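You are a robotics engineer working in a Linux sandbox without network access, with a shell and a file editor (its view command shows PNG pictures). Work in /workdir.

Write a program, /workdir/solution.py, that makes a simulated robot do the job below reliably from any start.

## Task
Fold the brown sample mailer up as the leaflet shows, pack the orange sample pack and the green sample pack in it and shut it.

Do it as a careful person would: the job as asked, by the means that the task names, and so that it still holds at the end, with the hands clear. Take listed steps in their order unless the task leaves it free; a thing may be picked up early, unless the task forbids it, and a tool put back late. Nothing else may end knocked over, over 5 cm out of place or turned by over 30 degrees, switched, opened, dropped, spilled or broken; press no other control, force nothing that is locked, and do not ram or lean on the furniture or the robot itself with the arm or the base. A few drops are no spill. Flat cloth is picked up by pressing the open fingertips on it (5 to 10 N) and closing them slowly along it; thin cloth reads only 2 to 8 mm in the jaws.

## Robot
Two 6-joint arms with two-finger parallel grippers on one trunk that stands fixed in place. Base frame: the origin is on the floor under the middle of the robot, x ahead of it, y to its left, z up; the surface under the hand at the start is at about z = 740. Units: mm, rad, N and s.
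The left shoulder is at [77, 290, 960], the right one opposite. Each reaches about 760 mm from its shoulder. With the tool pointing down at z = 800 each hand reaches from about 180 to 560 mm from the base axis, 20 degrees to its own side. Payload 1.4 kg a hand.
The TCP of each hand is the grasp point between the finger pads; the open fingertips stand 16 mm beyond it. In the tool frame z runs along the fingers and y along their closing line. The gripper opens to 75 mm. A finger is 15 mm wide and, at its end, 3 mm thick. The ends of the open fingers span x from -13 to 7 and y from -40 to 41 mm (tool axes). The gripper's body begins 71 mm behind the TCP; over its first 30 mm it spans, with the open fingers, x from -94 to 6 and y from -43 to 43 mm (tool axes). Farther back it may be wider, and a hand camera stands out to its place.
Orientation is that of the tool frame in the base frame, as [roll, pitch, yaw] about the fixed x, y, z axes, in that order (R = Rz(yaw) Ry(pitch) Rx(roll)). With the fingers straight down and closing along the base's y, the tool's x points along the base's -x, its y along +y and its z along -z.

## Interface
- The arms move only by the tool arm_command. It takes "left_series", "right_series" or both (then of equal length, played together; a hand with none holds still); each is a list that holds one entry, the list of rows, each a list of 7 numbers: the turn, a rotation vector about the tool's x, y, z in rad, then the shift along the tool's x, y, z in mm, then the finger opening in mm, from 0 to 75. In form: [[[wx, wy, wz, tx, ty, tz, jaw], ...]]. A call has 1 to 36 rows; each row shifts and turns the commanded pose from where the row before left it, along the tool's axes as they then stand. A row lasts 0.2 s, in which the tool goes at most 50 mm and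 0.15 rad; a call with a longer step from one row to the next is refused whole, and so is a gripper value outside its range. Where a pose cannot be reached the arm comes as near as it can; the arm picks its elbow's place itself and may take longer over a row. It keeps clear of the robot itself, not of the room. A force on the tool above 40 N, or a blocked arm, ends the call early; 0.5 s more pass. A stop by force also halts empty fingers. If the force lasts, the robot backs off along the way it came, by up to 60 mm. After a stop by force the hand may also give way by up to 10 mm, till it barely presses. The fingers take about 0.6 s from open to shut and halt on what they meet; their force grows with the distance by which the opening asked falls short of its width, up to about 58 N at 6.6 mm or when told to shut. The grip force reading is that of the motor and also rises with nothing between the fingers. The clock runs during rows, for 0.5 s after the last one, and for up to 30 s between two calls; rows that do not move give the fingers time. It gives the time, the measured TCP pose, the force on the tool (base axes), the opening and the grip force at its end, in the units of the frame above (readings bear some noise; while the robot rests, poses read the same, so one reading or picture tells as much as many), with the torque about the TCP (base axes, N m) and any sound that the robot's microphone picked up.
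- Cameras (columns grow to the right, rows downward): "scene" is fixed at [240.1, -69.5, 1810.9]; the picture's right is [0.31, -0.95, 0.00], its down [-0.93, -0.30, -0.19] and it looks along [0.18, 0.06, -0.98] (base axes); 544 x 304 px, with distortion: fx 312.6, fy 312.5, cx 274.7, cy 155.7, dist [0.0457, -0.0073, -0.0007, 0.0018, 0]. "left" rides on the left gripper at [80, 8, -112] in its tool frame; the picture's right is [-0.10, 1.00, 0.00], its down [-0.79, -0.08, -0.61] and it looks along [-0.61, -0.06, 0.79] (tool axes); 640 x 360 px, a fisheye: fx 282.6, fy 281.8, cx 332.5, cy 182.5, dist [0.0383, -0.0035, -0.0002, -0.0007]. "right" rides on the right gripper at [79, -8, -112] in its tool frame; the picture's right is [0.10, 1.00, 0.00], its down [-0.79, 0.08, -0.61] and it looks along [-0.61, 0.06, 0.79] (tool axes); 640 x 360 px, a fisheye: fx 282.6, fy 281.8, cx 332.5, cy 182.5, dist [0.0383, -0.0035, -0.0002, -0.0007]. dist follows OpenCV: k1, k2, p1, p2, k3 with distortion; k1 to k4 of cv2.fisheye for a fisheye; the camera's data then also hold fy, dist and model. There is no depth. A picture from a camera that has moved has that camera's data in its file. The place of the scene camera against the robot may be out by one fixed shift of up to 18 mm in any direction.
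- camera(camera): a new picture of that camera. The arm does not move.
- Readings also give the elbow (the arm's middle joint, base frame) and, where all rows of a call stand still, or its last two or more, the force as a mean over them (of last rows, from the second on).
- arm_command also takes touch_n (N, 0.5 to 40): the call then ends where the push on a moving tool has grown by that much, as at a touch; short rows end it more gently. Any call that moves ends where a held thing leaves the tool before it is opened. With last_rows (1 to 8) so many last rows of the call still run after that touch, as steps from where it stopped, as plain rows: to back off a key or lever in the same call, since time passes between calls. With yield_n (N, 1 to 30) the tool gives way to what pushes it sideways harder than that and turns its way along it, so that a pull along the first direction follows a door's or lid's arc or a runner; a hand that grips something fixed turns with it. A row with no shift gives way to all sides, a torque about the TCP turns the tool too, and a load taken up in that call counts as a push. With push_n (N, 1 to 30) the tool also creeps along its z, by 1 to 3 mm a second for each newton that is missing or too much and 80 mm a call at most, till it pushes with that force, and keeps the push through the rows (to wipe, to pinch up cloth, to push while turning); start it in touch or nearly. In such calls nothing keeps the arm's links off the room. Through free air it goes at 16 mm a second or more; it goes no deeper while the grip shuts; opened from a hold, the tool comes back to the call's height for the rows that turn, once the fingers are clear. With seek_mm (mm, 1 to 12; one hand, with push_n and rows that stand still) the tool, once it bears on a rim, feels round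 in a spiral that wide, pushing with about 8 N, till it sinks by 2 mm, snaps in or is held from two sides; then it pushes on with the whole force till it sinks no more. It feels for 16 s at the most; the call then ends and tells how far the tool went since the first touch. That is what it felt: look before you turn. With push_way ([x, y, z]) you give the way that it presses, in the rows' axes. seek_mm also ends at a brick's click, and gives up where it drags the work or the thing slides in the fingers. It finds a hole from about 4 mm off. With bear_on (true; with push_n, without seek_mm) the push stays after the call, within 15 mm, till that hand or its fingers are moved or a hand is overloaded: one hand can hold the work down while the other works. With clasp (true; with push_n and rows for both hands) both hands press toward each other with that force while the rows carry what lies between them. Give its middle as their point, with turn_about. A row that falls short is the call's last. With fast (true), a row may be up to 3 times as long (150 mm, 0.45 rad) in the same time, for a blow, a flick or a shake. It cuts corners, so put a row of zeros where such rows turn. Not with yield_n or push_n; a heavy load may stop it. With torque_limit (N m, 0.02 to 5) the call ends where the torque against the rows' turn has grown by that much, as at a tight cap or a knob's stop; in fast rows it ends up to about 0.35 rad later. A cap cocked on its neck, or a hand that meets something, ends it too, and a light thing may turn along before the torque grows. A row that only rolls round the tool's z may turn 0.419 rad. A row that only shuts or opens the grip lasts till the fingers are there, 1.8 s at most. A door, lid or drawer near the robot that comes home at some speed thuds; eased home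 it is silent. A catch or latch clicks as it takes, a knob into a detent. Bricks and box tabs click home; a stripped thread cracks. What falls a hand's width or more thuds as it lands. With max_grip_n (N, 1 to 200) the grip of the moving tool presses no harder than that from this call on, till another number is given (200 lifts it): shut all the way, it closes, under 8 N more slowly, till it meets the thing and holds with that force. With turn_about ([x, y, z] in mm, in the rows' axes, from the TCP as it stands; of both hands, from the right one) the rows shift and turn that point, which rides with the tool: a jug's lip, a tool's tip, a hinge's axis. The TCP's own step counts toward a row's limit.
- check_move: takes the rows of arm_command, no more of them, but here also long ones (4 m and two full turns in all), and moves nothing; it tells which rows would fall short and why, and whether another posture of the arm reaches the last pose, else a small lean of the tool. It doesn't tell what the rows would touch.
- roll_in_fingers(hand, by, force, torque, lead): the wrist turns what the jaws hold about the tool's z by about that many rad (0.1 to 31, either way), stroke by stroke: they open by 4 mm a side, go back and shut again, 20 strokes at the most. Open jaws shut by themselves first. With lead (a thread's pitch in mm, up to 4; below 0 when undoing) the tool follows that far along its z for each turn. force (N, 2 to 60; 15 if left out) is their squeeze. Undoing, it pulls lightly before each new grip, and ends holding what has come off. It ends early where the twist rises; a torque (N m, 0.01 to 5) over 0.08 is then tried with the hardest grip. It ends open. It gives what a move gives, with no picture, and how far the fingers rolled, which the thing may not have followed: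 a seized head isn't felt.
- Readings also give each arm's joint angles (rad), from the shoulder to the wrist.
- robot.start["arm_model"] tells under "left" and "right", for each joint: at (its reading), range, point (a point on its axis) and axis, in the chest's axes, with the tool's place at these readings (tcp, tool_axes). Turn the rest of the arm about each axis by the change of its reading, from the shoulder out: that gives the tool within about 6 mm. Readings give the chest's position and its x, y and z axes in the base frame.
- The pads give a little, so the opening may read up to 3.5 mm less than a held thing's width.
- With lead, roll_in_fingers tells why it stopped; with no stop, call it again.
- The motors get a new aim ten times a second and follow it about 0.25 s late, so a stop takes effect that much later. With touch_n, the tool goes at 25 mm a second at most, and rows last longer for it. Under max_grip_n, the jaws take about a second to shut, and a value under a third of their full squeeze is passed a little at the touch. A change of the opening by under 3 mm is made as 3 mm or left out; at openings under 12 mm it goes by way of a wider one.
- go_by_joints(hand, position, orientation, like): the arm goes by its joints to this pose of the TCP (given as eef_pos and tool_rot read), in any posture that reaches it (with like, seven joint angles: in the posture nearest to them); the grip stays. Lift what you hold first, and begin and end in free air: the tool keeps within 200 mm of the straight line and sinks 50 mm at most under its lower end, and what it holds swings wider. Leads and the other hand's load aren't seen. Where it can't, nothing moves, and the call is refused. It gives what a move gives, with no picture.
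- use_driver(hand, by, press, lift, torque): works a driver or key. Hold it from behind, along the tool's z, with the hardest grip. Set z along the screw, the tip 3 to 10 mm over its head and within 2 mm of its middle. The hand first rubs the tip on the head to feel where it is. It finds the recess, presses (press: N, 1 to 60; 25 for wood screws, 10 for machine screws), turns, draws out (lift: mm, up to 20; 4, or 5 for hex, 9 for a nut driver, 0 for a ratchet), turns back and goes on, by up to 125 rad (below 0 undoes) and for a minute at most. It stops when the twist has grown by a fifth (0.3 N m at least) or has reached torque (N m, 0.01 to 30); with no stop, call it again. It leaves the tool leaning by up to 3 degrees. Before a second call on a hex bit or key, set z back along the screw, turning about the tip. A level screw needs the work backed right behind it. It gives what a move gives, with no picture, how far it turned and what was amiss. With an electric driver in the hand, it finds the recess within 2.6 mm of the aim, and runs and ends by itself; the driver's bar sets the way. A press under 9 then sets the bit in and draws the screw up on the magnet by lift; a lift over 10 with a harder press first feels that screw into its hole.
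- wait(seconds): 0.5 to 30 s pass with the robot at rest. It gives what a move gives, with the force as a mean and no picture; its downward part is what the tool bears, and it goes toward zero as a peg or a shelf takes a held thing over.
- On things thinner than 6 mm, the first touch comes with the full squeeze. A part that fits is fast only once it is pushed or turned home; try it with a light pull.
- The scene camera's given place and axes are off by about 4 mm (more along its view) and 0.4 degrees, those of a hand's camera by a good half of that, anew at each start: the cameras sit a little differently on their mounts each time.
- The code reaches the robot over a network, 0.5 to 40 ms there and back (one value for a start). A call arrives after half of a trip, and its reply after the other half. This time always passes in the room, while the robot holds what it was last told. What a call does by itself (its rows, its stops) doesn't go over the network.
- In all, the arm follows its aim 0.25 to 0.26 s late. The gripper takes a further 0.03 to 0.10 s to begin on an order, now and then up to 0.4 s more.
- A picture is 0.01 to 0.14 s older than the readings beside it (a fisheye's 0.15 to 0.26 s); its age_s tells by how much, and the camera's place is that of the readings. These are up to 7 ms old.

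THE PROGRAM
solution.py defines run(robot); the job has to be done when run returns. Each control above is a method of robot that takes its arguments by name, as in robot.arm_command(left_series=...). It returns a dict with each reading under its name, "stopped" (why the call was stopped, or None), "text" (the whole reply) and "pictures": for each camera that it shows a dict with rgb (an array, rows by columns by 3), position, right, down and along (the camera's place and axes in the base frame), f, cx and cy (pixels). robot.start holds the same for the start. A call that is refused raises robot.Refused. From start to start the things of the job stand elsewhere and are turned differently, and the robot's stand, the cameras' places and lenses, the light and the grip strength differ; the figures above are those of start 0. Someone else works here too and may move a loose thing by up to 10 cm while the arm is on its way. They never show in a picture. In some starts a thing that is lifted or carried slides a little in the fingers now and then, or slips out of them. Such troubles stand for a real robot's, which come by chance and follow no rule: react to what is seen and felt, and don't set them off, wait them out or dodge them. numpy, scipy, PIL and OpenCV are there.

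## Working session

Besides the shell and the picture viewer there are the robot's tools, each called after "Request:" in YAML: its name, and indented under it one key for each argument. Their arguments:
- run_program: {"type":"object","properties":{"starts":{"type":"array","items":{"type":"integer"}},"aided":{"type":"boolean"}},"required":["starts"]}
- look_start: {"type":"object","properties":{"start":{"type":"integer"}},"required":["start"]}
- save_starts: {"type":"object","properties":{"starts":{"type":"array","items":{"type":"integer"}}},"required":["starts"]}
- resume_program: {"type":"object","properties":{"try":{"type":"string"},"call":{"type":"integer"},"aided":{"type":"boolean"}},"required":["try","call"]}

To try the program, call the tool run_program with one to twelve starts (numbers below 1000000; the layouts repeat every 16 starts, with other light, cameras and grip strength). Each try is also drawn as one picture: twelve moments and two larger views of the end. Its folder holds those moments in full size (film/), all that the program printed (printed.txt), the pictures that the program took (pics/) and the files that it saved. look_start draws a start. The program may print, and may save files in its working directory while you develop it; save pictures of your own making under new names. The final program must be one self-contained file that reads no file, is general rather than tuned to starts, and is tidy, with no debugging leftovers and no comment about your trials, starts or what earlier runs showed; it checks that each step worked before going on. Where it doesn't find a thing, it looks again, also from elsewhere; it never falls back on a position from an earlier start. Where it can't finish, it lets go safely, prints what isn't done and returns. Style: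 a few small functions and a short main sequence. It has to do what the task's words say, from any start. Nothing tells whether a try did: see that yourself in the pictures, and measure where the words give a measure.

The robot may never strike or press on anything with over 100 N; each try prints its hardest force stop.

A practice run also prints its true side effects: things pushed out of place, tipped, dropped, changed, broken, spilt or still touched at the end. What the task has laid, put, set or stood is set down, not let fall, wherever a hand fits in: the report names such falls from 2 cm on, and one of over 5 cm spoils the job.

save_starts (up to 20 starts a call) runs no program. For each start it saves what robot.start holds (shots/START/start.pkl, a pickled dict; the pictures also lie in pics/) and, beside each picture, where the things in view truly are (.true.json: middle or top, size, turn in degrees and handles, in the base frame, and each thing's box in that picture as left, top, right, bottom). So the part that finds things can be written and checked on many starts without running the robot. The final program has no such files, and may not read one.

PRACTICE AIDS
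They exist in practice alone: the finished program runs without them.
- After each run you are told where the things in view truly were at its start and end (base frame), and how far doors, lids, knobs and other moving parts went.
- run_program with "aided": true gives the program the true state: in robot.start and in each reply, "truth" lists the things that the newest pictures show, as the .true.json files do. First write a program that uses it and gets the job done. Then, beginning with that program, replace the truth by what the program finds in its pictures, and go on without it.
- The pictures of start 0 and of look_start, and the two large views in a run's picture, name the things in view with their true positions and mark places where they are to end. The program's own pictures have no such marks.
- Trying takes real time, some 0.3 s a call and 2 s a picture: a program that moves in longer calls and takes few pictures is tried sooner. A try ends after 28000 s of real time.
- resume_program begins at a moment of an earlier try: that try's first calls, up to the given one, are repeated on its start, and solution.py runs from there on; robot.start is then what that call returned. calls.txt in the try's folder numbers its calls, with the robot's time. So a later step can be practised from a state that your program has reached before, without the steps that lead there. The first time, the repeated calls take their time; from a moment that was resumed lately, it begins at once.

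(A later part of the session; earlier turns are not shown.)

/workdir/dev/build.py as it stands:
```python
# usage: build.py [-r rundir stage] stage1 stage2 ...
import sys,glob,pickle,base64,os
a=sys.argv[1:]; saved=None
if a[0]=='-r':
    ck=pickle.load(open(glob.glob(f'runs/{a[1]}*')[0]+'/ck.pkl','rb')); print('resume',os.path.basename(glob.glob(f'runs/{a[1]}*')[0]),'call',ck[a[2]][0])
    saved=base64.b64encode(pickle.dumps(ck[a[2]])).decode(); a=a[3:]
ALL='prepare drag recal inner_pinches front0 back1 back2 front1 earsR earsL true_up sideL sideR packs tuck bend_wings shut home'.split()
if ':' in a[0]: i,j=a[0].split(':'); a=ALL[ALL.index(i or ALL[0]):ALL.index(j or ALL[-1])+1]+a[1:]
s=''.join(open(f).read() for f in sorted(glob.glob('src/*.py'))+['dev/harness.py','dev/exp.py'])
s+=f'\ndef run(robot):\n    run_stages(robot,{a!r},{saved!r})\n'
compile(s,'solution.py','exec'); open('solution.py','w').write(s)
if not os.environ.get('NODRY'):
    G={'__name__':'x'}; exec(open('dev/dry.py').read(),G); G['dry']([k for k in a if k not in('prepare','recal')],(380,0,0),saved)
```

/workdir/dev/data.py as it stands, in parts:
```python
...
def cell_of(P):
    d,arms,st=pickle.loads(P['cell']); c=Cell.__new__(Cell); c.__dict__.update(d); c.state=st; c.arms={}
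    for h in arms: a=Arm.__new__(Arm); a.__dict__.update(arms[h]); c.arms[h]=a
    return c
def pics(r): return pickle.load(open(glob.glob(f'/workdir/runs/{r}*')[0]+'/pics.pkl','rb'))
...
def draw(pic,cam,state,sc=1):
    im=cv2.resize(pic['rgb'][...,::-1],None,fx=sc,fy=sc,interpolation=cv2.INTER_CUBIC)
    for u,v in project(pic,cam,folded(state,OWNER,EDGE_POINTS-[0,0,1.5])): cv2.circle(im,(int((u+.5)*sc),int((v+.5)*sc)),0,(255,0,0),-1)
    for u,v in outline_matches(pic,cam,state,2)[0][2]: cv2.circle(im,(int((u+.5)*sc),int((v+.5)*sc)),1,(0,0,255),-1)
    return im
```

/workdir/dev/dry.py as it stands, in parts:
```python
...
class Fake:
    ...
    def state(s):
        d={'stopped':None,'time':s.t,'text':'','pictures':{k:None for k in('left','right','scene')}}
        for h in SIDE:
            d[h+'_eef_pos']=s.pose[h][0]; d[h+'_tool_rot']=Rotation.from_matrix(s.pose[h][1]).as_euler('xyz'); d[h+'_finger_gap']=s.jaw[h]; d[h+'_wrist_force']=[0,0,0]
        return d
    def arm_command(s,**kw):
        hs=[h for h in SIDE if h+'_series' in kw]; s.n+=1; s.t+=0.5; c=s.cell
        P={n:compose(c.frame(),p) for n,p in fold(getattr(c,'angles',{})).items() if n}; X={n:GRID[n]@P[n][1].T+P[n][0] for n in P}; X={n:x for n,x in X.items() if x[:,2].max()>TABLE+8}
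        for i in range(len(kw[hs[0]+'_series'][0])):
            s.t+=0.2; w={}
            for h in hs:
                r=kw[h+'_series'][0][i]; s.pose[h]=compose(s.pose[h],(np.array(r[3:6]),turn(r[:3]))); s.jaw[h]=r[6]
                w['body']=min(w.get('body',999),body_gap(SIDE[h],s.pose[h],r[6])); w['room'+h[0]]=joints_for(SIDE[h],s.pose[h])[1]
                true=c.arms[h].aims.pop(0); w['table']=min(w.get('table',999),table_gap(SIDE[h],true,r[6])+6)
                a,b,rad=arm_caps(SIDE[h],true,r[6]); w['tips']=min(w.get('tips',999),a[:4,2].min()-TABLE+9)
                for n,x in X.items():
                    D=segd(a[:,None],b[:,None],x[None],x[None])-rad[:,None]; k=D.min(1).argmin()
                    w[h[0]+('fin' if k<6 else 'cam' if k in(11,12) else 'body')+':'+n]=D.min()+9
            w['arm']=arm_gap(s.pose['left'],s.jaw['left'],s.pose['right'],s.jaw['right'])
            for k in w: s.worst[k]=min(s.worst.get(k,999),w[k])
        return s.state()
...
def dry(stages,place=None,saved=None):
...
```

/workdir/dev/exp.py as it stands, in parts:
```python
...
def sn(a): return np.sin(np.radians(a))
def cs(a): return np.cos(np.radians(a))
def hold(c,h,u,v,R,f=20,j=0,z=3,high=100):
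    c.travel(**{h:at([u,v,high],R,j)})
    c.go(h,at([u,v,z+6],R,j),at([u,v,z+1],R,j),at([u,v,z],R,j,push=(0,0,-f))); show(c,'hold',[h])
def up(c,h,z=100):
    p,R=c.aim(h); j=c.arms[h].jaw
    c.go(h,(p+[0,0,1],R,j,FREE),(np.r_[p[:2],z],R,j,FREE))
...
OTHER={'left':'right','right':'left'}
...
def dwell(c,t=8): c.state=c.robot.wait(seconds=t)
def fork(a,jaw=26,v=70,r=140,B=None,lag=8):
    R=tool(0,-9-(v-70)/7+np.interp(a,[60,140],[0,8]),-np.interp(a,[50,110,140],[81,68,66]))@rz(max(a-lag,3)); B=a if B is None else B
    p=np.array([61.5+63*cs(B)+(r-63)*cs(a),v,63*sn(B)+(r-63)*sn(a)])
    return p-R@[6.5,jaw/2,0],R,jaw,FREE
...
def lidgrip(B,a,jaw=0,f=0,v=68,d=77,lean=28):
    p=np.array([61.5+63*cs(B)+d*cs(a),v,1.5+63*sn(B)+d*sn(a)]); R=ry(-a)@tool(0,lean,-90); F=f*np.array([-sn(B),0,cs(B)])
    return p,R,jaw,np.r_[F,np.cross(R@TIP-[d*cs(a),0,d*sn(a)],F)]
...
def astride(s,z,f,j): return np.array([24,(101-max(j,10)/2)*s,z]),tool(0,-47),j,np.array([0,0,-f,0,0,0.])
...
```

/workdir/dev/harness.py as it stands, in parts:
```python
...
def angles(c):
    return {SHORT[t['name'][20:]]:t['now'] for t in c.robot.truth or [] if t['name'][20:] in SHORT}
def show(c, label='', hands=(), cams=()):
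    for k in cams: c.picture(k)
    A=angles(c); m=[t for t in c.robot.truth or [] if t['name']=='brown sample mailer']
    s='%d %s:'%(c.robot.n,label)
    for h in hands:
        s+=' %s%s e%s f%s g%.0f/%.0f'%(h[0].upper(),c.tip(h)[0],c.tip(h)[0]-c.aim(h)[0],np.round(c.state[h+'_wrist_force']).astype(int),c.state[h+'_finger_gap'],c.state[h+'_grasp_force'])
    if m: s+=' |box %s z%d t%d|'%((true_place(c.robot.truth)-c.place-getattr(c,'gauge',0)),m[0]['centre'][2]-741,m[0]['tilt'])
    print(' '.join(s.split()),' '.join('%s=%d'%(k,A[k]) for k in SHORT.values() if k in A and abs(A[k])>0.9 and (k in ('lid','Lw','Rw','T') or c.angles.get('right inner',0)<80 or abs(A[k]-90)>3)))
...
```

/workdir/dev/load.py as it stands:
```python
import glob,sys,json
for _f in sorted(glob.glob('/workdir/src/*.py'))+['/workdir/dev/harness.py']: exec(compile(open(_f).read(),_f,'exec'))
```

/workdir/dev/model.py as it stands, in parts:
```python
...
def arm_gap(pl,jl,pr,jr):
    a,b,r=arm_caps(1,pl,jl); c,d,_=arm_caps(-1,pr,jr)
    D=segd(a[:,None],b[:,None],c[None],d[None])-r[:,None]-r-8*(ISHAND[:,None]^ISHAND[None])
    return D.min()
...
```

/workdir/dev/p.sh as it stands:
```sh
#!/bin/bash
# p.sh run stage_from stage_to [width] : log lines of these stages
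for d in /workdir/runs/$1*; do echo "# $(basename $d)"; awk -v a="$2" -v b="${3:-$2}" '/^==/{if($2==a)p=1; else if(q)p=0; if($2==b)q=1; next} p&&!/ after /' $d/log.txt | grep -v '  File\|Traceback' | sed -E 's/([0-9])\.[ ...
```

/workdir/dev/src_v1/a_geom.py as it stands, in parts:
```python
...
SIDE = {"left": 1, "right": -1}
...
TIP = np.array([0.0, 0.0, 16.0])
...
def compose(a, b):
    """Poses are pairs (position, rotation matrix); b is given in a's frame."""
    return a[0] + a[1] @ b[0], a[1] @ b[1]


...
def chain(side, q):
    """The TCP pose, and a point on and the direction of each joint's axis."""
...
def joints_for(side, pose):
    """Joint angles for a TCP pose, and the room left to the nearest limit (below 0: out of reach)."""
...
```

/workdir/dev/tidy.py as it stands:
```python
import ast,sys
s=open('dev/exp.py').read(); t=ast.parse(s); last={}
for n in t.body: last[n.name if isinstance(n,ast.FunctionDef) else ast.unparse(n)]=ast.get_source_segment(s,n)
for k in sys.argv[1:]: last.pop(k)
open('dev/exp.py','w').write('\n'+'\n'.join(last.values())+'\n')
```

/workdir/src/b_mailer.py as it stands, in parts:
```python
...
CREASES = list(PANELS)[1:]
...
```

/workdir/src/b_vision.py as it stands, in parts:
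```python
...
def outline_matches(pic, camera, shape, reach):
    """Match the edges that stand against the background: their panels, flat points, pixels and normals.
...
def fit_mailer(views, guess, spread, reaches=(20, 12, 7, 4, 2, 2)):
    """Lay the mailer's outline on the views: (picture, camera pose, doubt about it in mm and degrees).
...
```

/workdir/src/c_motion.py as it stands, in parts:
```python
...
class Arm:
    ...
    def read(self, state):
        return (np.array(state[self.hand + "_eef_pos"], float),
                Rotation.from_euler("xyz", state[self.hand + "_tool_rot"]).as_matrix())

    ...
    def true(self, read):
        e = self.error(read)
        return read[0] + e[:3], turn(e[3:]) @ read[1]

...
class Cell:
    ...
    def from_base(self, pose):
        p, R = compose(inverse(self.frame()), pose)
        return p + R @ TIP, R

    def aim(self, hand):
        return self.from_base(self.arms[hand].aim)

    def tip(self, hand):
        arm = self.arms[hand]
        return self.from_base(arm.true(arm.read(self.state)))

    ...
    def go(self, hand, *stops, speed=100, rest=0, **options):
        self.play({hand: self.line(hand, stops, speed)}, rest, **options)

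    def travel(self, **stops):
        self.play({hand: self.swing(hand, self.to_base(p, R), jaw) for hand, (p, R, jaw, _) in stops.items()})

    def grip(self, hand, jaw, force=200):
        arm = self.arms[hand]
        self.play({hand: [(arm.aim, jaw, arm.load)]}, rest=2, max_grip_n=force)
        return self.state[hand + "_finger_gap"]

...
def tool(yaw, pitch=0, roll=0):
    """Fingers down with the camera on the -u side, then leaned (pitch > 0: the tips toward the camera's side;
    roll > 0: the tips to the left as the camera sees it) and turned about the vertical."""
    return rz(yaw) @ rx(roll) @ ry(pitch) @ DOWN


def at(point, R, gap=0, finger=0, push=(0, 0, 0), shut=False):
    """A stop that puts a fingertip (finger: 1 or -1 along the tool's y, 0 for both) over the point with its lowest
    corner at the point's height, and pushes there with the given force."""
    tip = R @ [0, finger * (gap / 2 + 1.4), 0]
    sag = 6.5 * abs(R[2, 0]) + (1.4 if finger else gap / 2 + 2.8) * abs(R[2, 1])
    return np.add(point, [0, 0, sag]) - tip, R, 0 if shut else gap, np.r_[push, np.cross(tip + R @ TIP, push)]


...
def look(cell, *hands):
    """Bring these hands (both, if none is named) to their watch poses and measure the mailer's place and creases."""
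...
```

```bash
cd /workdir && for d in runs/07[5-9]*; do f=$d/log.txt; [ -f $f ] || f=$d/printed.txt; echo "# $d"; grep -E " (260|pressed|j[0-9]+|holds):" $f | sed -E 's/([0-9])\.[0-9]?/\1/g; s/\[ /[/g; s/ +\]/]/g; s/ +/ /g; s/\|box[^|]*\|//; s/ lid=.*//; s/ Lw=1//' | cut -c1-140; done | tail -24; cat dev/crop.py
```

```text
210 pressed: L[29 92 16] e[7 -3 4] f[0 -1 17] g13/5  Lo=90 Lt=50 Li=124 F=91 B=86 LFe=90 RFe=93 LBe=90 RBe=92
212 pressed: L[28 94 14] e[6 -1 3] f[-4 1 24] g10/5  Lo=90 Lt=65 Li=114 F=91 B=87 LFe=89 RFe=93 LBe=89 RBe=92
214 pressed: L[24 96 9] e[2 0 -0] f[-5 0 26] g10/5  Lo=90 Lt=66 Li=113 F=91 B=87 LFe=89 RFe=93 LBe=89 RBe=92
216 pressed: L[23 97 6] e[1 1 -2] f[-6 1 32] g10/6  Lo=90 Lt=67 Li=112 F=91 B=87 LFe=89 RFe=93 LBe=89 RBe=92
# runs/077_start15
219 pressed: L[29 90 20] e[7 -5 4] f[-1 -1 8] g18/3  Lo=90 Lt=41 Li=127 F=88 B=86 LFe=90 RFe=93 LBe=90 RBe=92
221 pressed: L[28 91 16] e[6 -5 4] f[-6 -1 25] g17/2  Lo=90 Lt=43 Li=125 F=88 B=86 LFe=90 RFe=93 LBe=90 RBe=92
223 pressed: L[25 93 12] e[3 -2 1] f[-6 -2 26] g14/5  Lo=90 Lt=48 Li=124 F=88 B=86 LFe=90 RFe=93 LBe=90 RBe=92
225 pressed: L[22 96 8] e[0 0 -2] f[-7 1 32] g10/5  Lo=90 Lt=58 Li=120 F=88 B=87 LFe=90 RFe=93 LBe=90 RBe=92
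# runs/078_start15
213 260: L[26 90 31] e[6 -4 6] f[-4 3 7] g15/18  Lo=90 Lt=36 Li=130 F=88 B=86 LFe=90 RFe=93 LBe=90 RBe=92
218 pressed: L[27 88 17] e[3 -3 5] f[-5 2 18] g19/1  Lo=90 Lt=43 Li=123 F=88 B=87 LFe=90 RFe=93 LBe=90 RBe=92
220 pressed: L[27 89 14] e[3 -1 3] f[-5 0 25] g19/1  Lo=89 Lt=60 Li=108 F=88 B=87 LFe=89 RFe=93 LBe=89 RBe=92
222 pressed: L[24 92 11] e[0 0 1] f[-6 -2 25] g19/0  Lo=89 Lt=66 Li=102 F=88 B=87 LFe=89 RFe=93 LBe=89 RBe=92
224 pressed: L[24 94 10] e[0 0 0] f[-6 -3 26] g13/0  Lo=89 Lt=70 Li=105 F=88 B=87 LFe=89 RFe=93 LBe=89 RBe=92
227 pressed: L[25 96 8] e[1 0 -1] f[-10 -1 27] g9/44  Lo=89 Lt=74 Li=105 F=88 B=87 LFe=89 RFe=93 LBe=89 RBe=92
229 pressed: L[22 93 5] e[-1 -0 -4] f[-4 2 28] g13/0  Lo=90 Lt=88 Li=91 F=88 B=87 LFe=90 RFe=93 LBe=90 RBe=92
# runs/079_start15
252 260: R[26 -92 27] e[6 2 2] f[-3 -3 8] g13/17  Lo=89 Lt=89 Li=90 Ro=90 Rt=44 Ri=127 B=88 LFe=89 RFe=90 LBe=89 RBe=90
21 28 29 258 pressed: R[28 -94 11] e[4 -2 -0] f[-5 0 29] g19/1  Lo=89 Lt=89 Li=90 Ro=89 Rt=76 Ri=93 F=88 B=88 LFe=89 RFe=89 LBe=89 RBe=89
260 j14: R[28 -94 13] e[4 -0 1] f[-5 0 28] g17/20  Lo=89 Lt=89 Li=90 Ro=89 Rt=74 Ri=96 F=88 B=88 LFe=89 RFe=89 LBe=89 RBe=89
263 j10: R[27 -98 14] e[3 -2 2] f[3 5 20] g9/47  Lo=90 Lt=89 Li=90 Ro=89 Rt=72 Ri=107 B=87 LFe=89 RFe=89 LBe=89 RBe=89
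265 j14: R[26 -93 12] e[2 0 1] f[-1 -2 24] g14/1  Lo=90 Lt=89 Li=90 Ro=89 Rt=88 Ri=91 B=88 LFe=89 RFe=89 LBe=89 RBe=89
268 holds: R[29 -95 14] e[5 0 5] f[-3 -2 22] g9/32  Lo=90 Lt=89 Li=90 Ro=90 Rt=89 Ri=91 B=88 LFe=89 RFe=89 LBe=89 RBe=89
import sys,cv2,numpy as np
# usage: crop.py cols scale x0 y0 x1 y1 files...  (crop in the upright picture) -> v/a.png
cols,sc=int(sys.argv[1]),float(sys.argv[2]); x0,y0,x1,y1=map(int,sys.argv[3:7]); ims=[]
for f in sys.argv[7:]:
    im=cv2.imread(f)
    if 'left' in f or 'right' in f: im=im[::-1,::-1].copy()
    im=cv2.resize(im[y0:y1,x0:x1],None,fx=sc,fy=sc,interpolation=cv2.INTER_CUBIC if sc>=1 else cv2.INTER_AREA)
    cv2.putText(im,f.split('/')[-1][:-4],(3,14),0,0.5,(0,0,255),1); ims.append(im)
while len(ims)%cols: ims.append(np.zeros_like(ims[0]))
cv2.imwrite('v/a.png',np.vstack([np.hstack(ims[i:i+cols]) for i in range(0,len(ims),cols)]))
```

```bash
cd /workdir && cat > dev/flex.py <<'E'
exec(open('/workdir/dev/load.py').read())
from scipy.optimize import nnls
D=[(1,(20,45),tool(-90,-35),27,[-13,5,-10]),(1,(20,45),tool(-90,-35),28,[-12,7,-9]),(-1,(0,-25),tool(85,-30),27,[-11,-5,-8]),(1,(-10,192),tool(0,-8,-3),27,[-3,3,-4]),(-1,(-10,-192),tool(0,-8,3),29,[-3,-5,-4]),(-1,(-88,35),tool(90,-14,-3),29,[-8,-6,-8]),(-1,(-40,-15),tool(90,-25,-2),28,[-11,-9,-4])]
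A=[];b=[]
for s,(u,v),R,f,e in D:
    p=np.array([386+u,v,743.]); q=joints_for(s,(p-R@TIP,R))[0]; _,pts,ax=chain(s,q); J=np.cross(ax,p-pts); tau=J@[0,0,-f]/1000
    A.append((J*np.radians(tau)[:,None]).T); b.append(e); print(tau,A[-1]@[0.1,0.1,0.2,0.6,0.6,0.6],e)
x=nnls(np.vstack(A),np.ravel(b).astype(float))[0]; print(x*100); print((np.vstack(A)@x).reshape(-1,3))
E
python3 dev/flex.py
```

```text
[ 0.  11.   6.4  1.5  1.5  0. ] [-13.7  10.6 -14.9] [-13, 5, -10]
[ 0.  11.4  6.6  1.6  1.6  0. ] [-14.2  11.  -15.4] [-12, 7, -9]
[ 0.  10.9  6.5  1.6  1.  -0. ] [-13.5 -11.7 -14.6] [-11, -5, -8]
[ 0.   8.5  4.7 -0.1  0.4 -0.1] [-9.5  3.6 -7.5] [-3, 3, -4]
[ 0.   9.1  5.  -0.1  0.4 -0.1] [-10.2  -3.8  -8.1] [-3, -5, -4]
[ 0.  11.3  6.4  0.7 -0.2  0.1] [ -9.1 -12.5 -12.8] [-8, -6, -8]
[ 0.  10.7  6.5  1.5  0.6  0. ] [-12.5 -12.7 -13.4] [-11, -9, -4]
[   0.     7.     3.4  125.1    0.  6145.8]
[[-11.    6.   -8.1]
 [-11.5   6.2  -8.4]
 [-10.9  -7.5  -8.4]
 [ -2.8   3.7  -3.9]
 [ -3.   -4.   -4.2]
 [ -7.9  -7.   -6.7]
 [-11.5  -8.4  -7.7]]
```

```bash
cd /workdir && cat >> dev/exp.py <<'E'
def overbend(c,h,P,end,a,top,flex):
    f=6
    for _ in range(30):
        c.go(h,P(a,f),speed=40); lag=(c.aim(h)[0]-c.tip(h)[0])@[-end*sn(a),0,cs(a)]+flex*f; print('%d:%.0f/%.0f'%(a,lag,f),end=' ')
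        if a==top and (lag<2 or f>25): break
        f=np.clip(f+np.interp(a,[110,150],[0.25,0.5])*np.clip(lag,-6,10),3,26); a=min(top,a+10*(lag<8))
    print(); show(c,'over',[h],[h]); c.go(h,P(top,f*0.6)); dwell(c,7); show(c,'dwelt',[h],[h])
def back2(c,top=164,a=80):
    h='left'; c.angles.update(back=156,lid=-81)
    overbend(c,h,lambda B,f:lidgrip(B,np.interp(B,[80,105,150],[87,76,a]),0,f),1,88,top,0.25); c.angles.update(back=94,lid=-30)
    c.go(h,*[lidgrip(B,a) for B in range(154,93,-5)],speed=60); c.grip(h,40)
    c.go(h,fork(72,50,B=94,lag=0),fork(50,60,B=94,lag=0),fork(50,60,190,B=94,lag=0)); show(c,'out',[h],[h]); c.angles.update({'back':90,'lid':-41,'left back ear':-45,'right back ear':-45})
def front1(c,top=161):
    h='right'; v=-25; R=tool(90,-36,-12); L=tool(-90,-37)
    up(c,h,70); look(c)
    c.travel(right=at([-135,v,70],R),left=at([20,220,130],tool(-45,-35)))
    hold(c,'left',14,8,L,26,high=80); c.go('left',at([14,8,3],L,push=(-3,0,-26)))
    def P(a,f=5,off=0):
        w=np.clip((a-60)/40,0,1); r=62-12*w; g=np.interp(a,[10,15,35,60,110,130],[-2,-6,-6,0,0,1])
        return at([-61.5-r*cs(a)-(4+off)*sn(a),v,max(1,1.5+r*sn(a)-14*(1-w)-(2+off)*cs(a)*w)],R,push=np.array([f*sn(a)-g*cs(a),0,(f*cs(a)+g*sn(a))*np.clip((a-15)/15,0,1)]))
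    c.go(h,at([-131,v,10],R)); c.go(h,at([-131,v,2],R),*[P(a) for a in np.arange(10,46,5)],speed=40); show(c,'45',[h],[h])
    c.go(h,*[P(a) for a in np.arange(50,121,5)],speed=50); show(c,'120',[h],[h]); c.angles['front']=150
    overbend(c,h,P,-1,121,top,0.15); c.angles.update({'front':94,'left front ear':-42,'right front ear':-42})
    c.go(h,*[P(a,0,8) for a in np.arange(145,75,-10)],speed=80)
    up(c,h); show(c,'out',[h],[h])
def latch(c,h):
    s=SIDE[h]; o=OTHER[h]; P=lambda *a:astride(s,*a); c.clicks=0
    c.go(h,P(16,0,13),P(14,3,19),speed=20,rest=1,max_grip_n=200)
    z,f=13,5
    while f<22:
        c.go(h,P(z,f,19),speed=20,rest=2); print(round(c.state[h+'_wrist_force'][2]),end=' ')
        if c.state[h+'_wrist_force'][2]>22 and f>7: break
        z,f=z-0.7,f+3
    show(c,'pressed',[h],[o])
    for j in (14,6,14,6,14,6,14):
        c.go(h,P(z,f,j),speed=20,rest=3); show(c,'j%d'%j,[h],[o])
        if c.clicks: break
    c.go(h,P(9,3,14)); c.go(h,P(9,3,0),rest=2,max_grip_n=25); show(c,'holds',[h],[o]); c.angles.update({h+' outer':90,h+' rim':90,h+' inner':90})
E
python3 dev/tidy.py; python3 dev/build.py -r 101_start10 front0 back1:sideR | grep -E "resume|body|room|cam|arm|table|time" | cut -c1-200
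```

```text
resume 101_start10 call 222
deep {table: -2}
120 {arm: 7}
over {rfin:front: -3, arm: 9}
dwelt {rfin:front: -3, arm: 9}
out {rfin:front: -4, arm: 11}
under {arm: 0, rfin:right inner: 2}
time 358
```

Request:
resume_program:
  try: "101_start10"
  call: 222
  aided: true

```text
start 10: the program ran to its end; ended at 403 s after 56 calls; force stops 1, the hardest at 46 N; side effects: sample mailer is still touched; sample mailer front is still touched; picture: runs/102_start10/film.png
truly, at the start (base frame, mm): brown sample mailer middle [390.0, 101.0, 741.0], turned -78.0 degrees; orange sample pack middle [412.0, 478.0, 749.0], turned 130.0 degrees; brown sample mailer inside top [394.0, 102.0, 743.0], turned -78.0 degrees; green sample pack middle [466.0, -183.0, 749.0], turned 16.0 degrees; brown sample mailer right front ear middle [327.0, -39.0, 741.0], turned to -0.0 degrees (shut 90.0, open 0.0); brown sample mailer left outer wall middle [362.0, 228.0, 741.0], turned to 0.0 degrees (shut 90.0, open 0.0); brown sample mailer left wall top middle [355.0, 262.0, 741.0], turned to 0.0 degrees (shut 90.0, open 0.0); brown sample mailer left front ear middle [275.0, 200.0, 741.0], turned to -0.0 degrees (shut 90.0, open 0.0); brown sample mailer left inner wall middle [347.0, 295.0, 741.0], turned to 0.0 degrees (shut 90.0, open 0.0); brown sample mailer front wall middle [300.0, 81.0, 741.0], turned to 0.0 degrees (shut 90.0, open 0.0); brown sample mailer right outer wall middle [419.0, -26.0, 741.0], turned to 0.0 degrees (shut 90.0, open 0.0); brown sample mailer right wall top middle [426.0, -60.0, 741.0], turned to 0.0 degrees (shut 90.0, open 0.0); brown sample mailer left back ear middle [454.0, 240.0, 741.0], turned to 0.0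 degrees (shut 90.0, open 0.0); brown sample mailer right inner wall middle [433.0, -94.0, 741.0], turned to 0.0 degrees (shut 90.0, open 0.0); brown sample mailer back wall middle [481.0, 121.0, 741.0], turned to -0.0 degrees (shut 90.0, open 0.0); brown sample mailer right back ear middle [506.0, 1.0, 741.0], turned to 0.0 degrees (shut 90.0, open 0.0)
truly, at the end (base frame, mm): brown sample mailer middle [390.0, 0.0, 741.0], turned -90.0 degrees; orange sample pack middle [376.0, 442.0, 749.0], turned 0.0 degrees; brown sample mailer inside top [394.0, 0.0, 743.0], turned -90.0 degrees; green sample pack middle [402.0, -377.0, 749.0], turned 0.0 degrees; brown sample mailer front wall middle [355.0, 0.0, 759.0], turned to 146.2 degrees (shut 90.0, open 0.0); brown sample mailer back wall middle [452.0, -1.0, 773.0], turned to 89.0 degrees (shut 90.0, open 0.0); brown sample mailer right front ear middle [346.0, -120.0, 769.0], turned to -26.6 degrees (shut 90.0, open 0.0); brown sample mailer left outer wall middle [391.0, 130.0, 742.0], turned to 0.1 degrees (shut 90.0, open 0.0); brown sample mailer left front ear middle [348.0, 119.0, 769.0], turned to -26.6 degrees (shut 90.0, open 0.0); brown sample mailer right outer wall middle [390.0, -130.0, 742.0], turned to 0.2 degrees (shut 90.0, open 0.0); brown sample mailer left back ear middle [472.0, 114.0, 771.0], turned to -45.0 degrees (shut 90.0, open 0.0); brown sample mailer lid middle [492.0, -1.0, 850.0], turned to -40.1 degrees (shut 90.0, open 0.0); brown sample mailer right back ear middle [471.0, -115.0, 771.0], turned to -45.0 degrees (shut 90.0, open 0.0); brown sample mailer right wall top middle [389.0, -165.0, 742.0], turned to -1.0 degrees (shut 90.0, open 0.0); brown sample mailer left wall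 top middle [391.0, 165.0, 742.0], turned to -0.7 degrees (shut 90.0, open 0.0); brown sample mailer left lid wing middle [493.0, 110.0, 851.0], turned to 1.4 degrees (shut 90.0, open 0.0)
truly, parts that move: brown sample mailer right front ear turns from 90 (shut) to 0 (open) degrees: -0 at the start, -26.6 to -0 on the way, -26.6 at the end; brown sample mailer left outer wall turns from 90 (shut) to 0 (open) degrees: 0 at the start, -0.1 to 0.8 on the way, 0.1 at the end; brown sample mailer left wall top turns from 90 (shut) to 0 (open) degrees: 0 at the start, -0.7 to 9.8 on the way, -0.7 at the end; brown sample mailer left front ear turns from 90 (shut) to 0 (open) degrees: -0 at the start, -26.6 to -0 on the way, -26.6 at the end; brown sample mailer left inner wall turns from 90 (shut) to 0 (open) degrees: 0 at the start, -0.1 to 45 on the way, 19 at the end; brown sample mailer front wall turns from 90 (shut) to 0 (open) degrees: 0 at the start, 0 to 146.2 on the way, 146.2 at the end; brown sample mailer right outer wall turns from 90 (shut) to 0 (open) degrees: 0 at the start, -0.1 to 0.7 on the way, 0.2 at the end; brown sample mailer right wall top turns from 90 (shut) to 0 (open) degrees: 0 at the start, -1.1 to 10.8 on the way, -1 at the end
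File "solution.py", line 469, in play
<run_path>.Failed: a move was stopped: stopped in row 2 (right hand): the force on the tool passed its limit at 46 N (the readings are from after the stop) (han
```

```bash
cd /workdir && sed -i 's/s\/\\|box \/|\/'"'"'/s\/\\|box \/|\/; s\/ [A-Za-z]+=-?[12]\\b\/\/g; s\/-0\\b\/0\/g; s\/ \\|\\[-?[01] -?[01] 0\\]\\|\/\/; s\/ err\\[-?[01] -?[01] 0\\]\/\/'"'"'/' dev/p.sh; tail -1 dev/p.sh | cut -c200-; dev/p.sh 102 back1 sideR 150 | sed -E 's/ [LR]i=1[0-9]\b//g; s/ lid=-4[0-9]//'
```

```text
 sed -E 's/([0-9])\.[0-9]?/\1/g; s/\[ /[/g; s/ +\]/]/g; s/ +/ /g; s/ z[01] t0//; s/\|box /|/; s/ [A-Za-z]+=-?[12]\b//g; s/-0\b/0/g; s/ \|\[-?[01] -?[01] 0\]\|//; s/ err\[-?[01] -?[01] 0\]//' | cut -c1-${4:-170}; done
# 102_start10
223 seesaw: R[-76 -20 11] e[-8 -5 -2] f[-3 -3 23] g75/0 |[-1 -2 0] z11 t10| F=9
227 deep: L[192 67 64] e[-1 -1 -1] f[1 0 -2] g27/0 |[-1 -2 0] z16 t14| F=13
230 held: R[-58 -20 0] e[-17 -5 -4] f[0 0 26] g20/0 |[-6 -2 0]| F=13 B=18 lid=7 Lw=8
233 top: L[82 66 144] e[5 -1 3] f[-4 0 1] g14/1 |[-6 -2 0]| F=13 B=73 lid=7
235 grip: L[77 66 142] e[1 -1 2] f[5 1 4] g2/50 |[-6 -2 0]| F=13 B=70 lid=16
88:-7/6 98:8/4 98:4/7 108:3/8 118:-9/8 128:-7/6 138:0/4 148:5/4 158:9/7 158:4/11 164:3/13 164:3/15 164:3/16 164:1/17 
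251 over: L[4 66 94] e[-9 -1 0] f[7 7 25] g2/50 |[-6 -2 0]| F=13 B=161 LBe=-78 RBe=-78 lid=-83 T=-3
254 dwelt: L[8 65 97] e[-5 -2 3] f[4 7 19] g2/50 |[-6 -2 0]| F=13 B=161 LBe=-78 RBe=-78 lid=-82
258 out: L[88 176 143] e[-1 -2 -1] f[3 0 -2] g60/0 |[-5 -3 0]| F=13 B=89 LBe=-45 RBe=-45
SEARCH 160
264 LOOK [379 -4 -1] moved [-6 -2 0] s210 F=14 B=88 lid=-39 LBe=-42 RBe=-46
267 hold: L[0 16 -6] e[-14 8 -12] f[1 3 29] g0/33 F=13 B=89 LBe=-45 RBe=-45 lid=-39
271 45: R[-107 -27 36] e[0 -2 0] f[-8 -2 -2] g0/33 F=40 B=89 LBe=-45 RBe=-45
273 120: R[-38 -26 50] e[1 -1 0] f[-6 -2 4] g0/33 F=118 B=89 LBe=-45 RBe=-45
121:-1/6 131:0/6 141:1/6 151:5/6 [call 278 stopped: stopped in row 2 (right hand): the force on the tool passed it]
```

```bash
cd /workdir && python3 - <<'E'
import pickle
L=pickle.load(open('runs/102_start10/log.pkl','rb'))
for l in L[-4:]:
    s=l['state']; print(l['n'],{k:s[k] for k in s if 'force' in k or 'torque' in k or 'stop' in k or 'eef' in k})
E
tail -3 runs/102_start10/calls.txt | cut -c1-300; ls runs/102_start10 runs/102_start10/film; cat dev/end.py
```

```text
275 {'stopped': None, 'left_eef_pos': [388.2, 17.8, 750.7], 'left_wrist_force': [1.5, 3.7, 29.5], 'left_ft_torque': [-0.13, -0.03, -0.04], 'left_grasp_force': 33.2, 'right_eef_pos': [354.0, -31.5, 802.7], 'right_wrist_force': [-5.7, -1.6, 2.9], 'right_ft_torque': [-0.08, 0.07, -0.05], 'right_grasp_force': 32.9}
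276 {'stopped': None, 'left_eef_pos': [388.2, 17.8, 750.7], 'left_wrist_force': [2.6, 3.0, 29.5], 'left_ft_torque': [-0.11, -0.01, -0.03], 'left_grasp_force': 33.3, 'right_eef_pos': [358.5, -29.4, 796.6], 'right_wrist_force': [-7.2, -3.0, 8.0], 'right_ft_torque': [-0.13, 0.12, -0.04], 'right_grasp_force': 34.0}
277 {'stopped': None, 'left_eef_pos': [388.2, 17.7, 750.6], 'left_wrist_force': [6.0, 4.7, 27.5], 'left_ft_torque': [-0.69, 0.43, -0.11], 'left_grasp_force': 32.6, 'right_eef_pos': [360.9, -28.8, 791.6], 'right_wrist_force': [-14.2, -13.5, 21.0], 'right_ft_torque': [0.87, -0.46, 0.13], 'right_grasp_force': 32.8}
278 {'stopped': 'stopped in row 2 (right hand): the force on the tool passed its limit at 46 N (the readings are from after the stop) (hand on the other arm); the commanded pose is now the measured one', 'left_eef_pos': [395.8, 13.4, 759.4], 'left_wrist_force': [0.5, 7.8, 16.7], 'left_ft_torque': [-0.12, 0.15, 0.02], 'left_grasp_force': 33.0, 'right_eef_pos': [360.3, -27.4, 788.6], 'right_wrist_force': [-6.2, -6.2, 14.3], 'right_ft_torque': [0.13, -0.07, 0.02], 'right_grasp_force': 0.2, 'stops so far': '1, the hardest at 46 N', 'stopped in row 2 (right hand)': 'the force on the tool passed its limit at 46 N (the readings are from after the stop) (hand on the other arm); the commanded pose is now the measured one'}
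276 400.4 s arm_command
277 401.4 s arm_command
278 402.6 s arm_command
runs/102_start10:
calls.txt
ck.pkl
film
film.png
log.pkl
log.txt
pics
pics.pkl
printed.txt
solution.py

runs/102_start10/film:
00_227s.png
01_240s.png
02_255s.png
03_270s.png
04_286s.png
05_303s.png
06_320s.png
07_337s.png
08_356s.png
09_371s.png
10_392s.png
11_403s.png
import sys,glob,cv2,pickle,numpy as np
d=sorted(glob.glob(f'runs/{sys.argv[1]}*'))[0]; im=cv2.imread(d+'/film.png'); cv2.imwrite('v/a.png',im[620:])
L=pickle.load(open(d+'/log.pkl','rb'))
for l in L[-2:]: print(l['n'],{k:v for k,v in l['state'].items() if k.endswith(('pos','force','gap','stopped'))})
```

```bash
cd /workdir && python3 - <<'E'
s=open('dev/dry.py').read()
s=s.replace("true=c.arms[h].aims.pop(0);","true=c.arms[h].last=c.arms[h].aims.pop(0);")
s=s.replace("""            for k in w: s.worst""","""            w['armtrue']=arm_gap(*[x for h in SIDE for x in (getattr(c.arms[h],'last',c.arms[h].aim),s.jaw[h])])
            for k in w: s.worst""")
open('dev/dry.py','w').write(s)
E
sed -i "s/R=tool(90,-36,-12); L=tool(-90,-37)/R=tool(90,-43,-12); L=tool(-90,-44)/" dev/exp.py; python3 dev/build.py -r 102_start10 back2 front1:sideR | grep -E "resume|body|room|cam|arm|table|time" | cut -c1-200
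```

```text
resume 102_start10 call 259
under {arm: 0, armtrue: 8, rfin:right inner: 2}
time 310
```

Request:
resume_program:
  try: "102_start10"
  call: 259
  aided: true

```text
start 10: the program ran to its end; ended at 749 s after 210 calls; force stops 0; side effects: sample mailer left front ear is still touched; sample mailer right side is still touched; sample mailer right inner is still touched; picture: runs/103_start10/film.png
truly, at the start (base frame, mm): brown sample mailer middle [390.0, 101.0, 741.0], turned -78.0 degrees; orange sample pack middle [412.0, 478.0, 749.0], turned 130.0 degrees; brown sample mailer inside top [394.0, 102.0, 743.0], turned -78.0 degrees; green sample pack middle [466.0, -183.0, 749.0], turned 16.0 degrees; brown sample mailer right front ear middle [327.0, -39.0, 741.0], turned to -0.0 degrees (shut 90.0, open 0.0); brown sample mailer left outer wall middle [362.0, 228.0, 741.0], turned to 0.0 degrees (shut 90.0, open 0.0); brown sample mailer left wall top middle [355.0, 262.0, 741.0], turned to 0.0 degrees (shut 90.0, open 0.0); brown sample mailer left front ear middle [275.0, 200.0, 741.0], turned to -0.0 degrees (shut 90.0, open 0.0); brown sample mailer left inner wall middle [347.0, 295.0, 741.0], turned to 0.0 degrees (shut 90.0, open 0.0); brown sample mailer front wall middle [300.0, 81.0, 741.0], turned to 0.0 degrees (shut 90.0, open 0.0); brown sample mailer right outer wall middle [419.0, -26.0, 741.0], turned to 0.0 degrees (shut 90.0, open 0.0); brown sample mailer right wall top middle [426.0, -60.0, 741.0], turned to 0.0 degrees (shut 90.0, open 0.0); brown sample mailer left back ear middle [454.0, 240.0, 741.0], turned to 0.0 degrees (shut 90.0, open 0.0); brown sample mailer right inner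 wall middle [433.0, -94.0, 741.0], turned to 0.0 degrees (shut 90.0, open 0.0); brown sample mailer back wall middle [481.0, 121.0, 741.0], turned to -0.0 degrees (shut 90.0, open 0.0); brown sample mailer right back ear middle [506.0, 1.0, 741.0], turned to 0.0 degrees (shut 90.0, open 0.0)
truly, at the end (base frame, mm): brown sample mailer middle [418.0, 24.0, 741.0], turned -78.0 degrees; orange sample pack middle [376.0, 442.0, 749.0], turned 0.0 degrees; brown sample mailer inside top [421.0, 25.0, 743.0], turned -78.0 degrees; brown sample mailer right wall top middle [438.0, -71.0, 808.0], turned to 10.6 degrees (shut 90.0, open 0.0); brown sample mailer right inner wall middle [432.0, -45.0, 795.0], turned to 110.6 degrees (shut 90.0, open 0.0); brown sample mailer right outer wall middle [438.0, -72.0, 773.0], turned to 89.9 degrees (shut 90.0, open 0.0); brown sample mailer left front ear middle [364.0, 102.0, 773.0], turned to 106.4 degrees (shut 90.0, open 0.0); brown sample mailer right front ear middle [402.0, -74.0, 773.0], turned to 93.1 degrees (shut 90.0, open 0.0); brown sample mailer left outer wall middle [391.0, 151.0, 745.0], turned to 6.1 degrees (shut 90.0, open 0.0); brown sample mailer left back ear middle [452.0, 154.0, 774.0], turned to 25.9 degrees (shut 90.0, open 0.0); brown sample mailer left wall top middle [384.0, 185.0, 748.0], turned to -1.5 degrees (shut 90.0, open 0.0); brown sample mailer front wall middle [356.0, 11.0, 773.0], turned to 87.4 degrees (shut 90.0, open 0.0); brown sample mailer back wall middle [488.0, 39.0, 771.0], turned to 70.6 degrees (shut 90.0, open 0.0); brown sample mailer left inner wall middle [377.0, 216.0, 762.0], turned to 21.6 degrees (shut 90.0, open 0.0); brown sample mailer right lid wing middle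 [574.0, -55.0, 829.0], turned to 0.0 degrees (shut 90.0, open 0.0); brown sample mailer left lid wing middle [528.0, 161.0, 829.0], turned to 1.2 degrees (shut 90.0, open 0.0)
truly, parts that move: brown sample mailer right front ear turns from 90 (shut) to 0 (open) degrees: -0 at the start, -27.9 to 158.3 on the way, 93.1 at the end; brown sample mailer left outer wall turns from 90 (shut) to 0 (open) degrees: 0 at the start, 0 to 6.1 on the way, 6.1 at the end; brown sample mailer left wall top turns from 90 (shut) to 0 (open) degrees: 0 at the start, -1.6 to 0 on the way, -1.5 at the end; brown sample mailer left front ear turns from 90 (shut) to 0 (open) degrees: -0 at the start, -27.9 to 161.6 on the way, 106.4 at the end; brown sample mailer left inner wall turns from 90 (shut) to 0 (open) degrees: 0 at the start, 0 to 21.6 on the way, 21.6 at the end; brown sample mailer front wall turns from 90 (shut) to 0 (open) degrees: 0 at the start, 0 to 146.9 on the way, 87.4 at the end; brown sample mailer right outer wall turns from 90 (shut) to 0 (open) degrees: 0 at the start, 0 to 90.5 on the way, 89.9 at the end; brown sample mailer right wall top turns from 90 (shut) to 0 (open) degrees: 0 at the start, -1 to 10.6 on the way, 10.6 at the end
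[29. 24.8 12.2] z0 t0| Lo=6 Lt=-1 Li=21 Ro=89 Rt=10 Ri=110 F=87 B=70 LFe=106 RFe=93 LBe=25 RBe=89
469 after sideR: |box [29. 24.8 12.2] z0 t0| Lo=6 Lt=-1 Li=21 Rt=10 Ri=110 B=70 LFe=106 RFe=93 LBe=25
```

```bash
cd /workdir && cat > dev/p.py <<'E'
# p.py run from [to] : log of these stages; true angles only where changed
import sys,re,glob
a=sys.argv[2]; b=sys.argv[3] if len(sys.argv)>3 else a; pat=sys.argv[4] if len(sys.argv)>4 else ''
for d in sorted(glob.glob(f'/workdir/runs/{sys.argv[1]}*')):
    print('#',d.split('/')[-1]); p=q=False; last={}; seen={}
    for l in open(d+'/log.txt'):
        l=l.rstrip()
        if l.startswith('=='):
            n=l.split()[1]
            if n==a: p=True
            elif q: p=False
            if n==b: q=True
            continue
        if ' after ' in l and 'stopped' not in l or 'File' in l or 'Traceback' in l or not l: continue
        l=re.sub(r'-?\d+\.\d*',lambda m:'%d'%round(float(m[0])),l); l=' '.join(l.split()).replace('[ ','[').replace(' ]',']').replace('|box ','|'); l=re.sub(r' z[01] t0','',l); l=re.sub(r' (\||err)\[-?[01] -?[01] 0\]\|?','',l); l=re.sub(r' moved \[-?[01] -?[01] 0\]| g0/[345]\d','',l)
        show=p and re.search(pat,l)
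        def f(m):
            D=seen if 'LOOK' in l else last; k,v=m[1],int(m[2])
            if abs(D.get(k,0)-v)<(1 if k in 'FB' and v>70 and D is last else 3) and not m[3]: return ''
            if show: D[k]=v
            return m[0]
        l=re.sub(r' ([A-Za-z]+)=(-?\d+)(\(-?\d+\))?',f,l)
        if show: print(l[:190])
E
python3 dev/p.py 103 front1 sideR
```

```text
# 103_start10
SEARCH 146
264 LOOK [379 -4 -1] moved [-7 -2 0] s176 err[2 -1 1] F=15 B=88 lid=-39 LBe=-44 Li=18 RBe=-46 Ri=15
267 hold: L[-1 15 -6] e[-15 7 -13] f[-2 5 30] |[2 -2 0]| Li=19 F=13 B=89 LBe=-45 RBe=-45 lid=-39
271 45: R[-107 -26 38] e[2 -1 2] f[-7 -2 -2] |[2 -2 0]| F=42
273 120: R[-38 -26 52] e[2 -2 1] f[-6 -2 3] |[2 -2 0]| F=117
121:-1/6 131:-0/6 141:2/6 151:5/6 161:8/9 161:8/13 161:8/17 161:8/21 161:7/25 161:6/26
284 over: R[-28 -20 23] e[-13 5 -2] f[-8 -1 27] |[2 -2 0]| F=146 LFe=-27 RFe=-27
287 dwelt: R[-27 -18 26] e[-12 8 1] f[-8 -2 20] |[2 -2 0]|
290 out: R[-75 -22 102] e[3 3 2] f[2 -1 -2] |[2 -2 0]| F=87 LFe=-13 RFe=-13
SEARCH 32
294 LOOK [378 -5 0] s32 err[3 -1 0] F=88 LFe=-42(-13) RFe=-13
299 ear: R[-43 -62 12] e[1 -1 0] f[4 -1 -2] |[3 -1 0]| Ri=17 F=82 RFe=158
302 out: |[3 -1 0]| F=81 RFe=93
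SEARCH -24
305 LOOK [380 -4 0] moved [2 0 0] s43 err[1 -2 0] F=82 LFe=-42(-13)
310 ear: R[43 -61 12] e[-4 -1 -1] f[-3 -2 2] |[1 -2 0]| B=82 RBe=154
313 out: |[1 -2 0]| RBe=91
SEARCH 111
319 LOOK [380 -5 0] s166 err[0 -2 0] B=82 LFe=-42(-13)
321 hold: R[-12 -34 -3] e[-12 -9 -10] f[-1 0 27] |[0 -2 0]|
324 LOOK [381 -6 0] moved [0 -2 0] s165 LFe=-42(-13)
329 ear: L[-43 62 13] e[1 2 0] f[4 1 -4] LFe=161
332 out: LFe=95
335 LOOK [380 -7 0] s134 LFe=87(95)
340 ear: L[44 63 12] e[-3 2 -1] f[-3 2 2] B=77 LBe=4
343 out: LBe=16
SCAN left back ear 90 21
347 LOOK [380 -7 0] s211 B=78 LFe=86(95) LBe=17
353 square: L[-5 74 57] e[-7 2 0] f[1 7 14] g38/1 F=92
355 squared: L[4 170 115] e[4 0 0] f[-3 -1 0] F=88
358 LOOK [381 -7 0] s168 F=88 LFe=86(95)
364 square: L[-9 75 57] e[-11 3 0] f[-1 6 16] g39/2 F=92
366 squared: L[4 171 118] e[4 1 3] f[-2 -2 1] F=88
369 LOOK [380 -7 0] s139 LFe=86(95)
375 square: L[-11 74 57] e[-13 2 0] f[-2 8 16] g38/1 F=92
377 squared: L[4 169 118] e[4 -1 3] f[-3 -2 1] F=88
380 LOOK [381 -7 0] s190 LFe=86(95)
386 square: L[-9 72 57] e[-11 0 0] f[-3 4 14] g38/1 F=92 LFe=103
388 squared: L[4 169 115] e[4 -1 0] f[-2 -1 1] F=88 LFe=95
392 LOOK [380 -7 0] s148 LFe=86(95)
401 under: L[-6 224 5] e[-3 1 -1] f[2 1 -2]
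403 up: L[11 107 111] e[-5 0 -3] f[-2 2 1] Lo=5 B=65 LBe=26
405 260: L[20 95 25] e[0 0 0] f[-2 3 2] g13/0 LFe=91
4 8 12 17 24 412 pressed: L[21 95 4] e[-3 4 -6] f[0 4 24] g20/2 F=92
414 j14: L[20 98 3] e[-4 4 -7] f[2 2 18] g15/6
416 j6: L[19 99 3] e[-5 3 -7] f[5 0 12] g6/3 LFe=86
418 j14: L[19 95 3] e[-5 1 -7] f[5 2 15] g14/0 F=91
420 j6: L[19 100 3] e[-5 4 -7] f[5 -1 14] g7/2
422 j14: L[19 96 3] e[-5 2 -7] f[2 2 20] g14/1 LFe=83
424 j6: L[18 101 3] e[-6 5 -7] f[3 2 19] g7/6
426 j14: L[19 97 4] e[-5 3 -6] f[3 3 18] g14/2
429 holds: L[24 94 9] e[0 -2 0] f[3 -2 2] g1/5 LFe=86
SEARCH 44
SCAN left rim 90 -56
434 LOOK [380 -5 0] s103 F=92 B=65 LBe=17(26) Lo=94(5) Lt=-53(-2) Li=93(22)
443 under: R[-6 -222 6] e[-3 1 0] f[2 -2 -4]
445 up: R[11 -107 110] e[-4 0 -4] f[-2 -2 2] |[7 3 3]| Ro=69 Rt=8 Ri=33 F=92 LFe=90
447 260: R[40 -59 50] e[20 36 25] f[-8 -4 16] g42/50 |[18 19 9]| Ro=90 Ri=107 F=90 LFe=103
26 31 451 pressed: R[51 -55 43] e[27 37 31] f[-13 -5 31] g40/50 |[28 24 12]| F=87
453 j14: R[51 -56 44] e[27 38 32] f[-9 -2 23] g38/50 |[28 24 12]|
455 j6: R[51 -57 45] e[27 39 33] f[-8 -2 21] g37/50 |[28 24 12]| B=68
457 j14: R[51 -56 44] e[27 38 31] f[-10 -7 25] g37/50 |[28 24 12]|
459 j6: R[50 -58 43] e[26 38 30] f[-7 -2 22] g36/50 |[28 24 12]|
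461 j14: R[51 -56 43] e[27 38 31] f[-10 -5 27] g36/50 |[28 24 12]| Ri=110
463 j6: R[50 -59 44] e[26 37 31] f[-6 -1 22] g35/50 |[28 24 12]| LFe=106
465 j14: R[51 -57 43] e[27 37 31] f[-8 -5 25] g35/50 |[28 24 12]|
468 holds: R[54 -58 45] e[30 38 36] f[-8 0 23] g35/27 |[29 25 12]|
```

```bash
cd /workdir && cat > dev/lv.py <<'E'
# lv.py run n... : pictures with the fitted model (state after the look)
exec(open('/workdir/dev/data.py').read())
Ps=pics(sys.argv[1]); ims=[]
for n in map(int,sys.argv[2:]):
    i=[k for k,P in enumerate(Ps) if P['n']==abs(n)][0]; P=Ps[i]; c=cell_of(P); pic=P['pic']; a=c.arms.get(P['cam']); cam=compose(a.true(a.read(c.state)),a.mount) if a else c.scene
    im=pic['rgb'][...,::-1].copy()
    if n>0:
        nx=[cell_of(Q) for Q in Ps[i:] if not getattr(cell_of(Q),'free',None)][0]; shape=np.r_[nx.place,[nx.seen.get(k,0) for k in CREASES]]
        shape,(v,)=fit_mailer([(pic,cam,(1,.15))],shape,0,(3,2)); im=draw(pic,v[1],shape); m,miss=outline_matches(pic,v[1],shape,2); print(n,len(m[0]),miss)
    ims.append(cv2.resize(im,(640,360)))
while len(ims)%2: ims.append(ims[0]*0)
cv2.imwrite('/workdir/v/a.png',np.vstack([np.hstack(ims[i:i+2]) for i in range(0,len(ims),2)]))
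E
python3 dev/lv.py 103 293 294 -340 -343
```

```text
293 139 155
294 124 71
```

View /workdir/v/a.png

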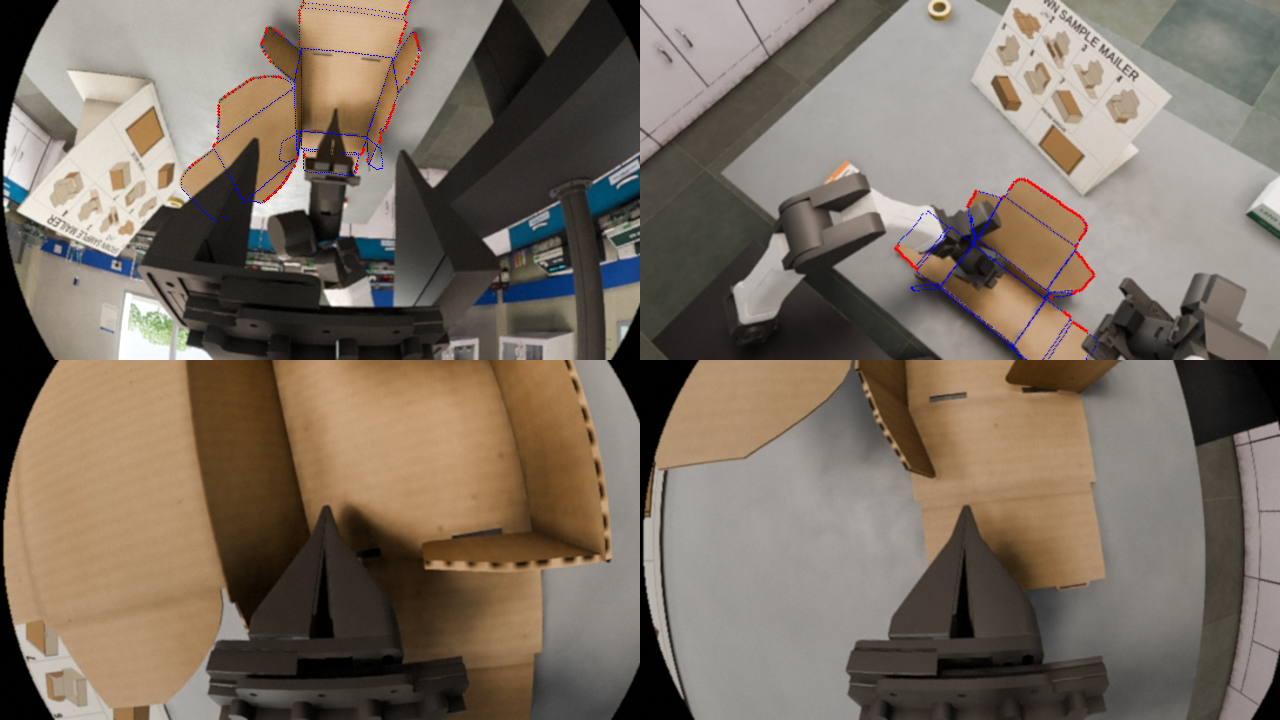

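```bash
cd /workdir && cat > dev/tr.py <<'E'
# tr.py run lo hi hand : tip (mailer frame) and force after each call
exec(open('/workdir/dev/data.py').read())
r,lo,hi,h=sys.argv[1],int(sys.argv[2]),int(sys.argv[3]),sys.argv[4]; Ps=pics(r)
for l in pickle.load(open(glob.glob(f'/workdir/runs/{r}*')[0]+'/log.pkl','rb')):
    if lo<=l['n']<=hi:
        c=cell_of(([P for P in Ps if P['n']>l['n']] or Ps[-1:])[0]); c.state=l['state']; print(l['n'],c.state['time'],c.tip(h)[0].round(),'told',c.from_base(c.arms[h].true(l['told'][h]))[0].round(),c.state[h+'_wrist_force'],c.state[h+'_finger_gap'],c.state['stopped'] or '')
E
python3 dev/tr.py 103 306 312 right; python3 dev/tr.py 103 336 342 left; ls runs/103_start10/film
```

```text
306 467.5 [  78. -231.  134.] told [  76. -231.  130.] [-5.1, -0.3, -1.5] 0.0 
307 470.7 [ 110. -180.   60.] told [ 112. -177.   59.] [-0.5, 0.0, 2.2] 0.0 
308 472.8 [  86. -135.   27.] told [  80. -136.   24.] [-3.5, 0.4, 2.1] 0.0 
309 477.2 [ 43. -61.  12.] told [ 45. -61.  11.] [-2.8, -1.8, 2.1] 0.0 
312 486.5 [  29. -182.   42.] told [  25. -183.   43.] [-0.6, -0.4, -1.4] 0.0 
336 546.6 [ 81. 230. 131.] told [ 78. 230. 130.] [-7.0, 2.1, -1.0] 0.0 
337 549.7 [111. 181.  59.] told [114. 177.  59.] [-0.7, -2.0, 2.2] 0.0 
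338 551.9 [ 89. 135.  28.] told [ 82. 137.  23.] [-4.6, 0.1, 1.6] 0.0 
339 556.3 [44. 63. 13.] told [47. 61. 11.] [-3.4, 2.0, 2.0] 0.0 
342 565.5 [ 31. 183.  43.] told [ 27. 182.  44.] [0.9, -0.2, -1.4] 0.0 
00_306s.png
01_340s.png
02_371s.png
03_422s.png
04_457s.png
05_497s.png
06_542s.png
07_573s.png
08_595s.png
09_661s.png
10_706s.png
11_749s.png
```

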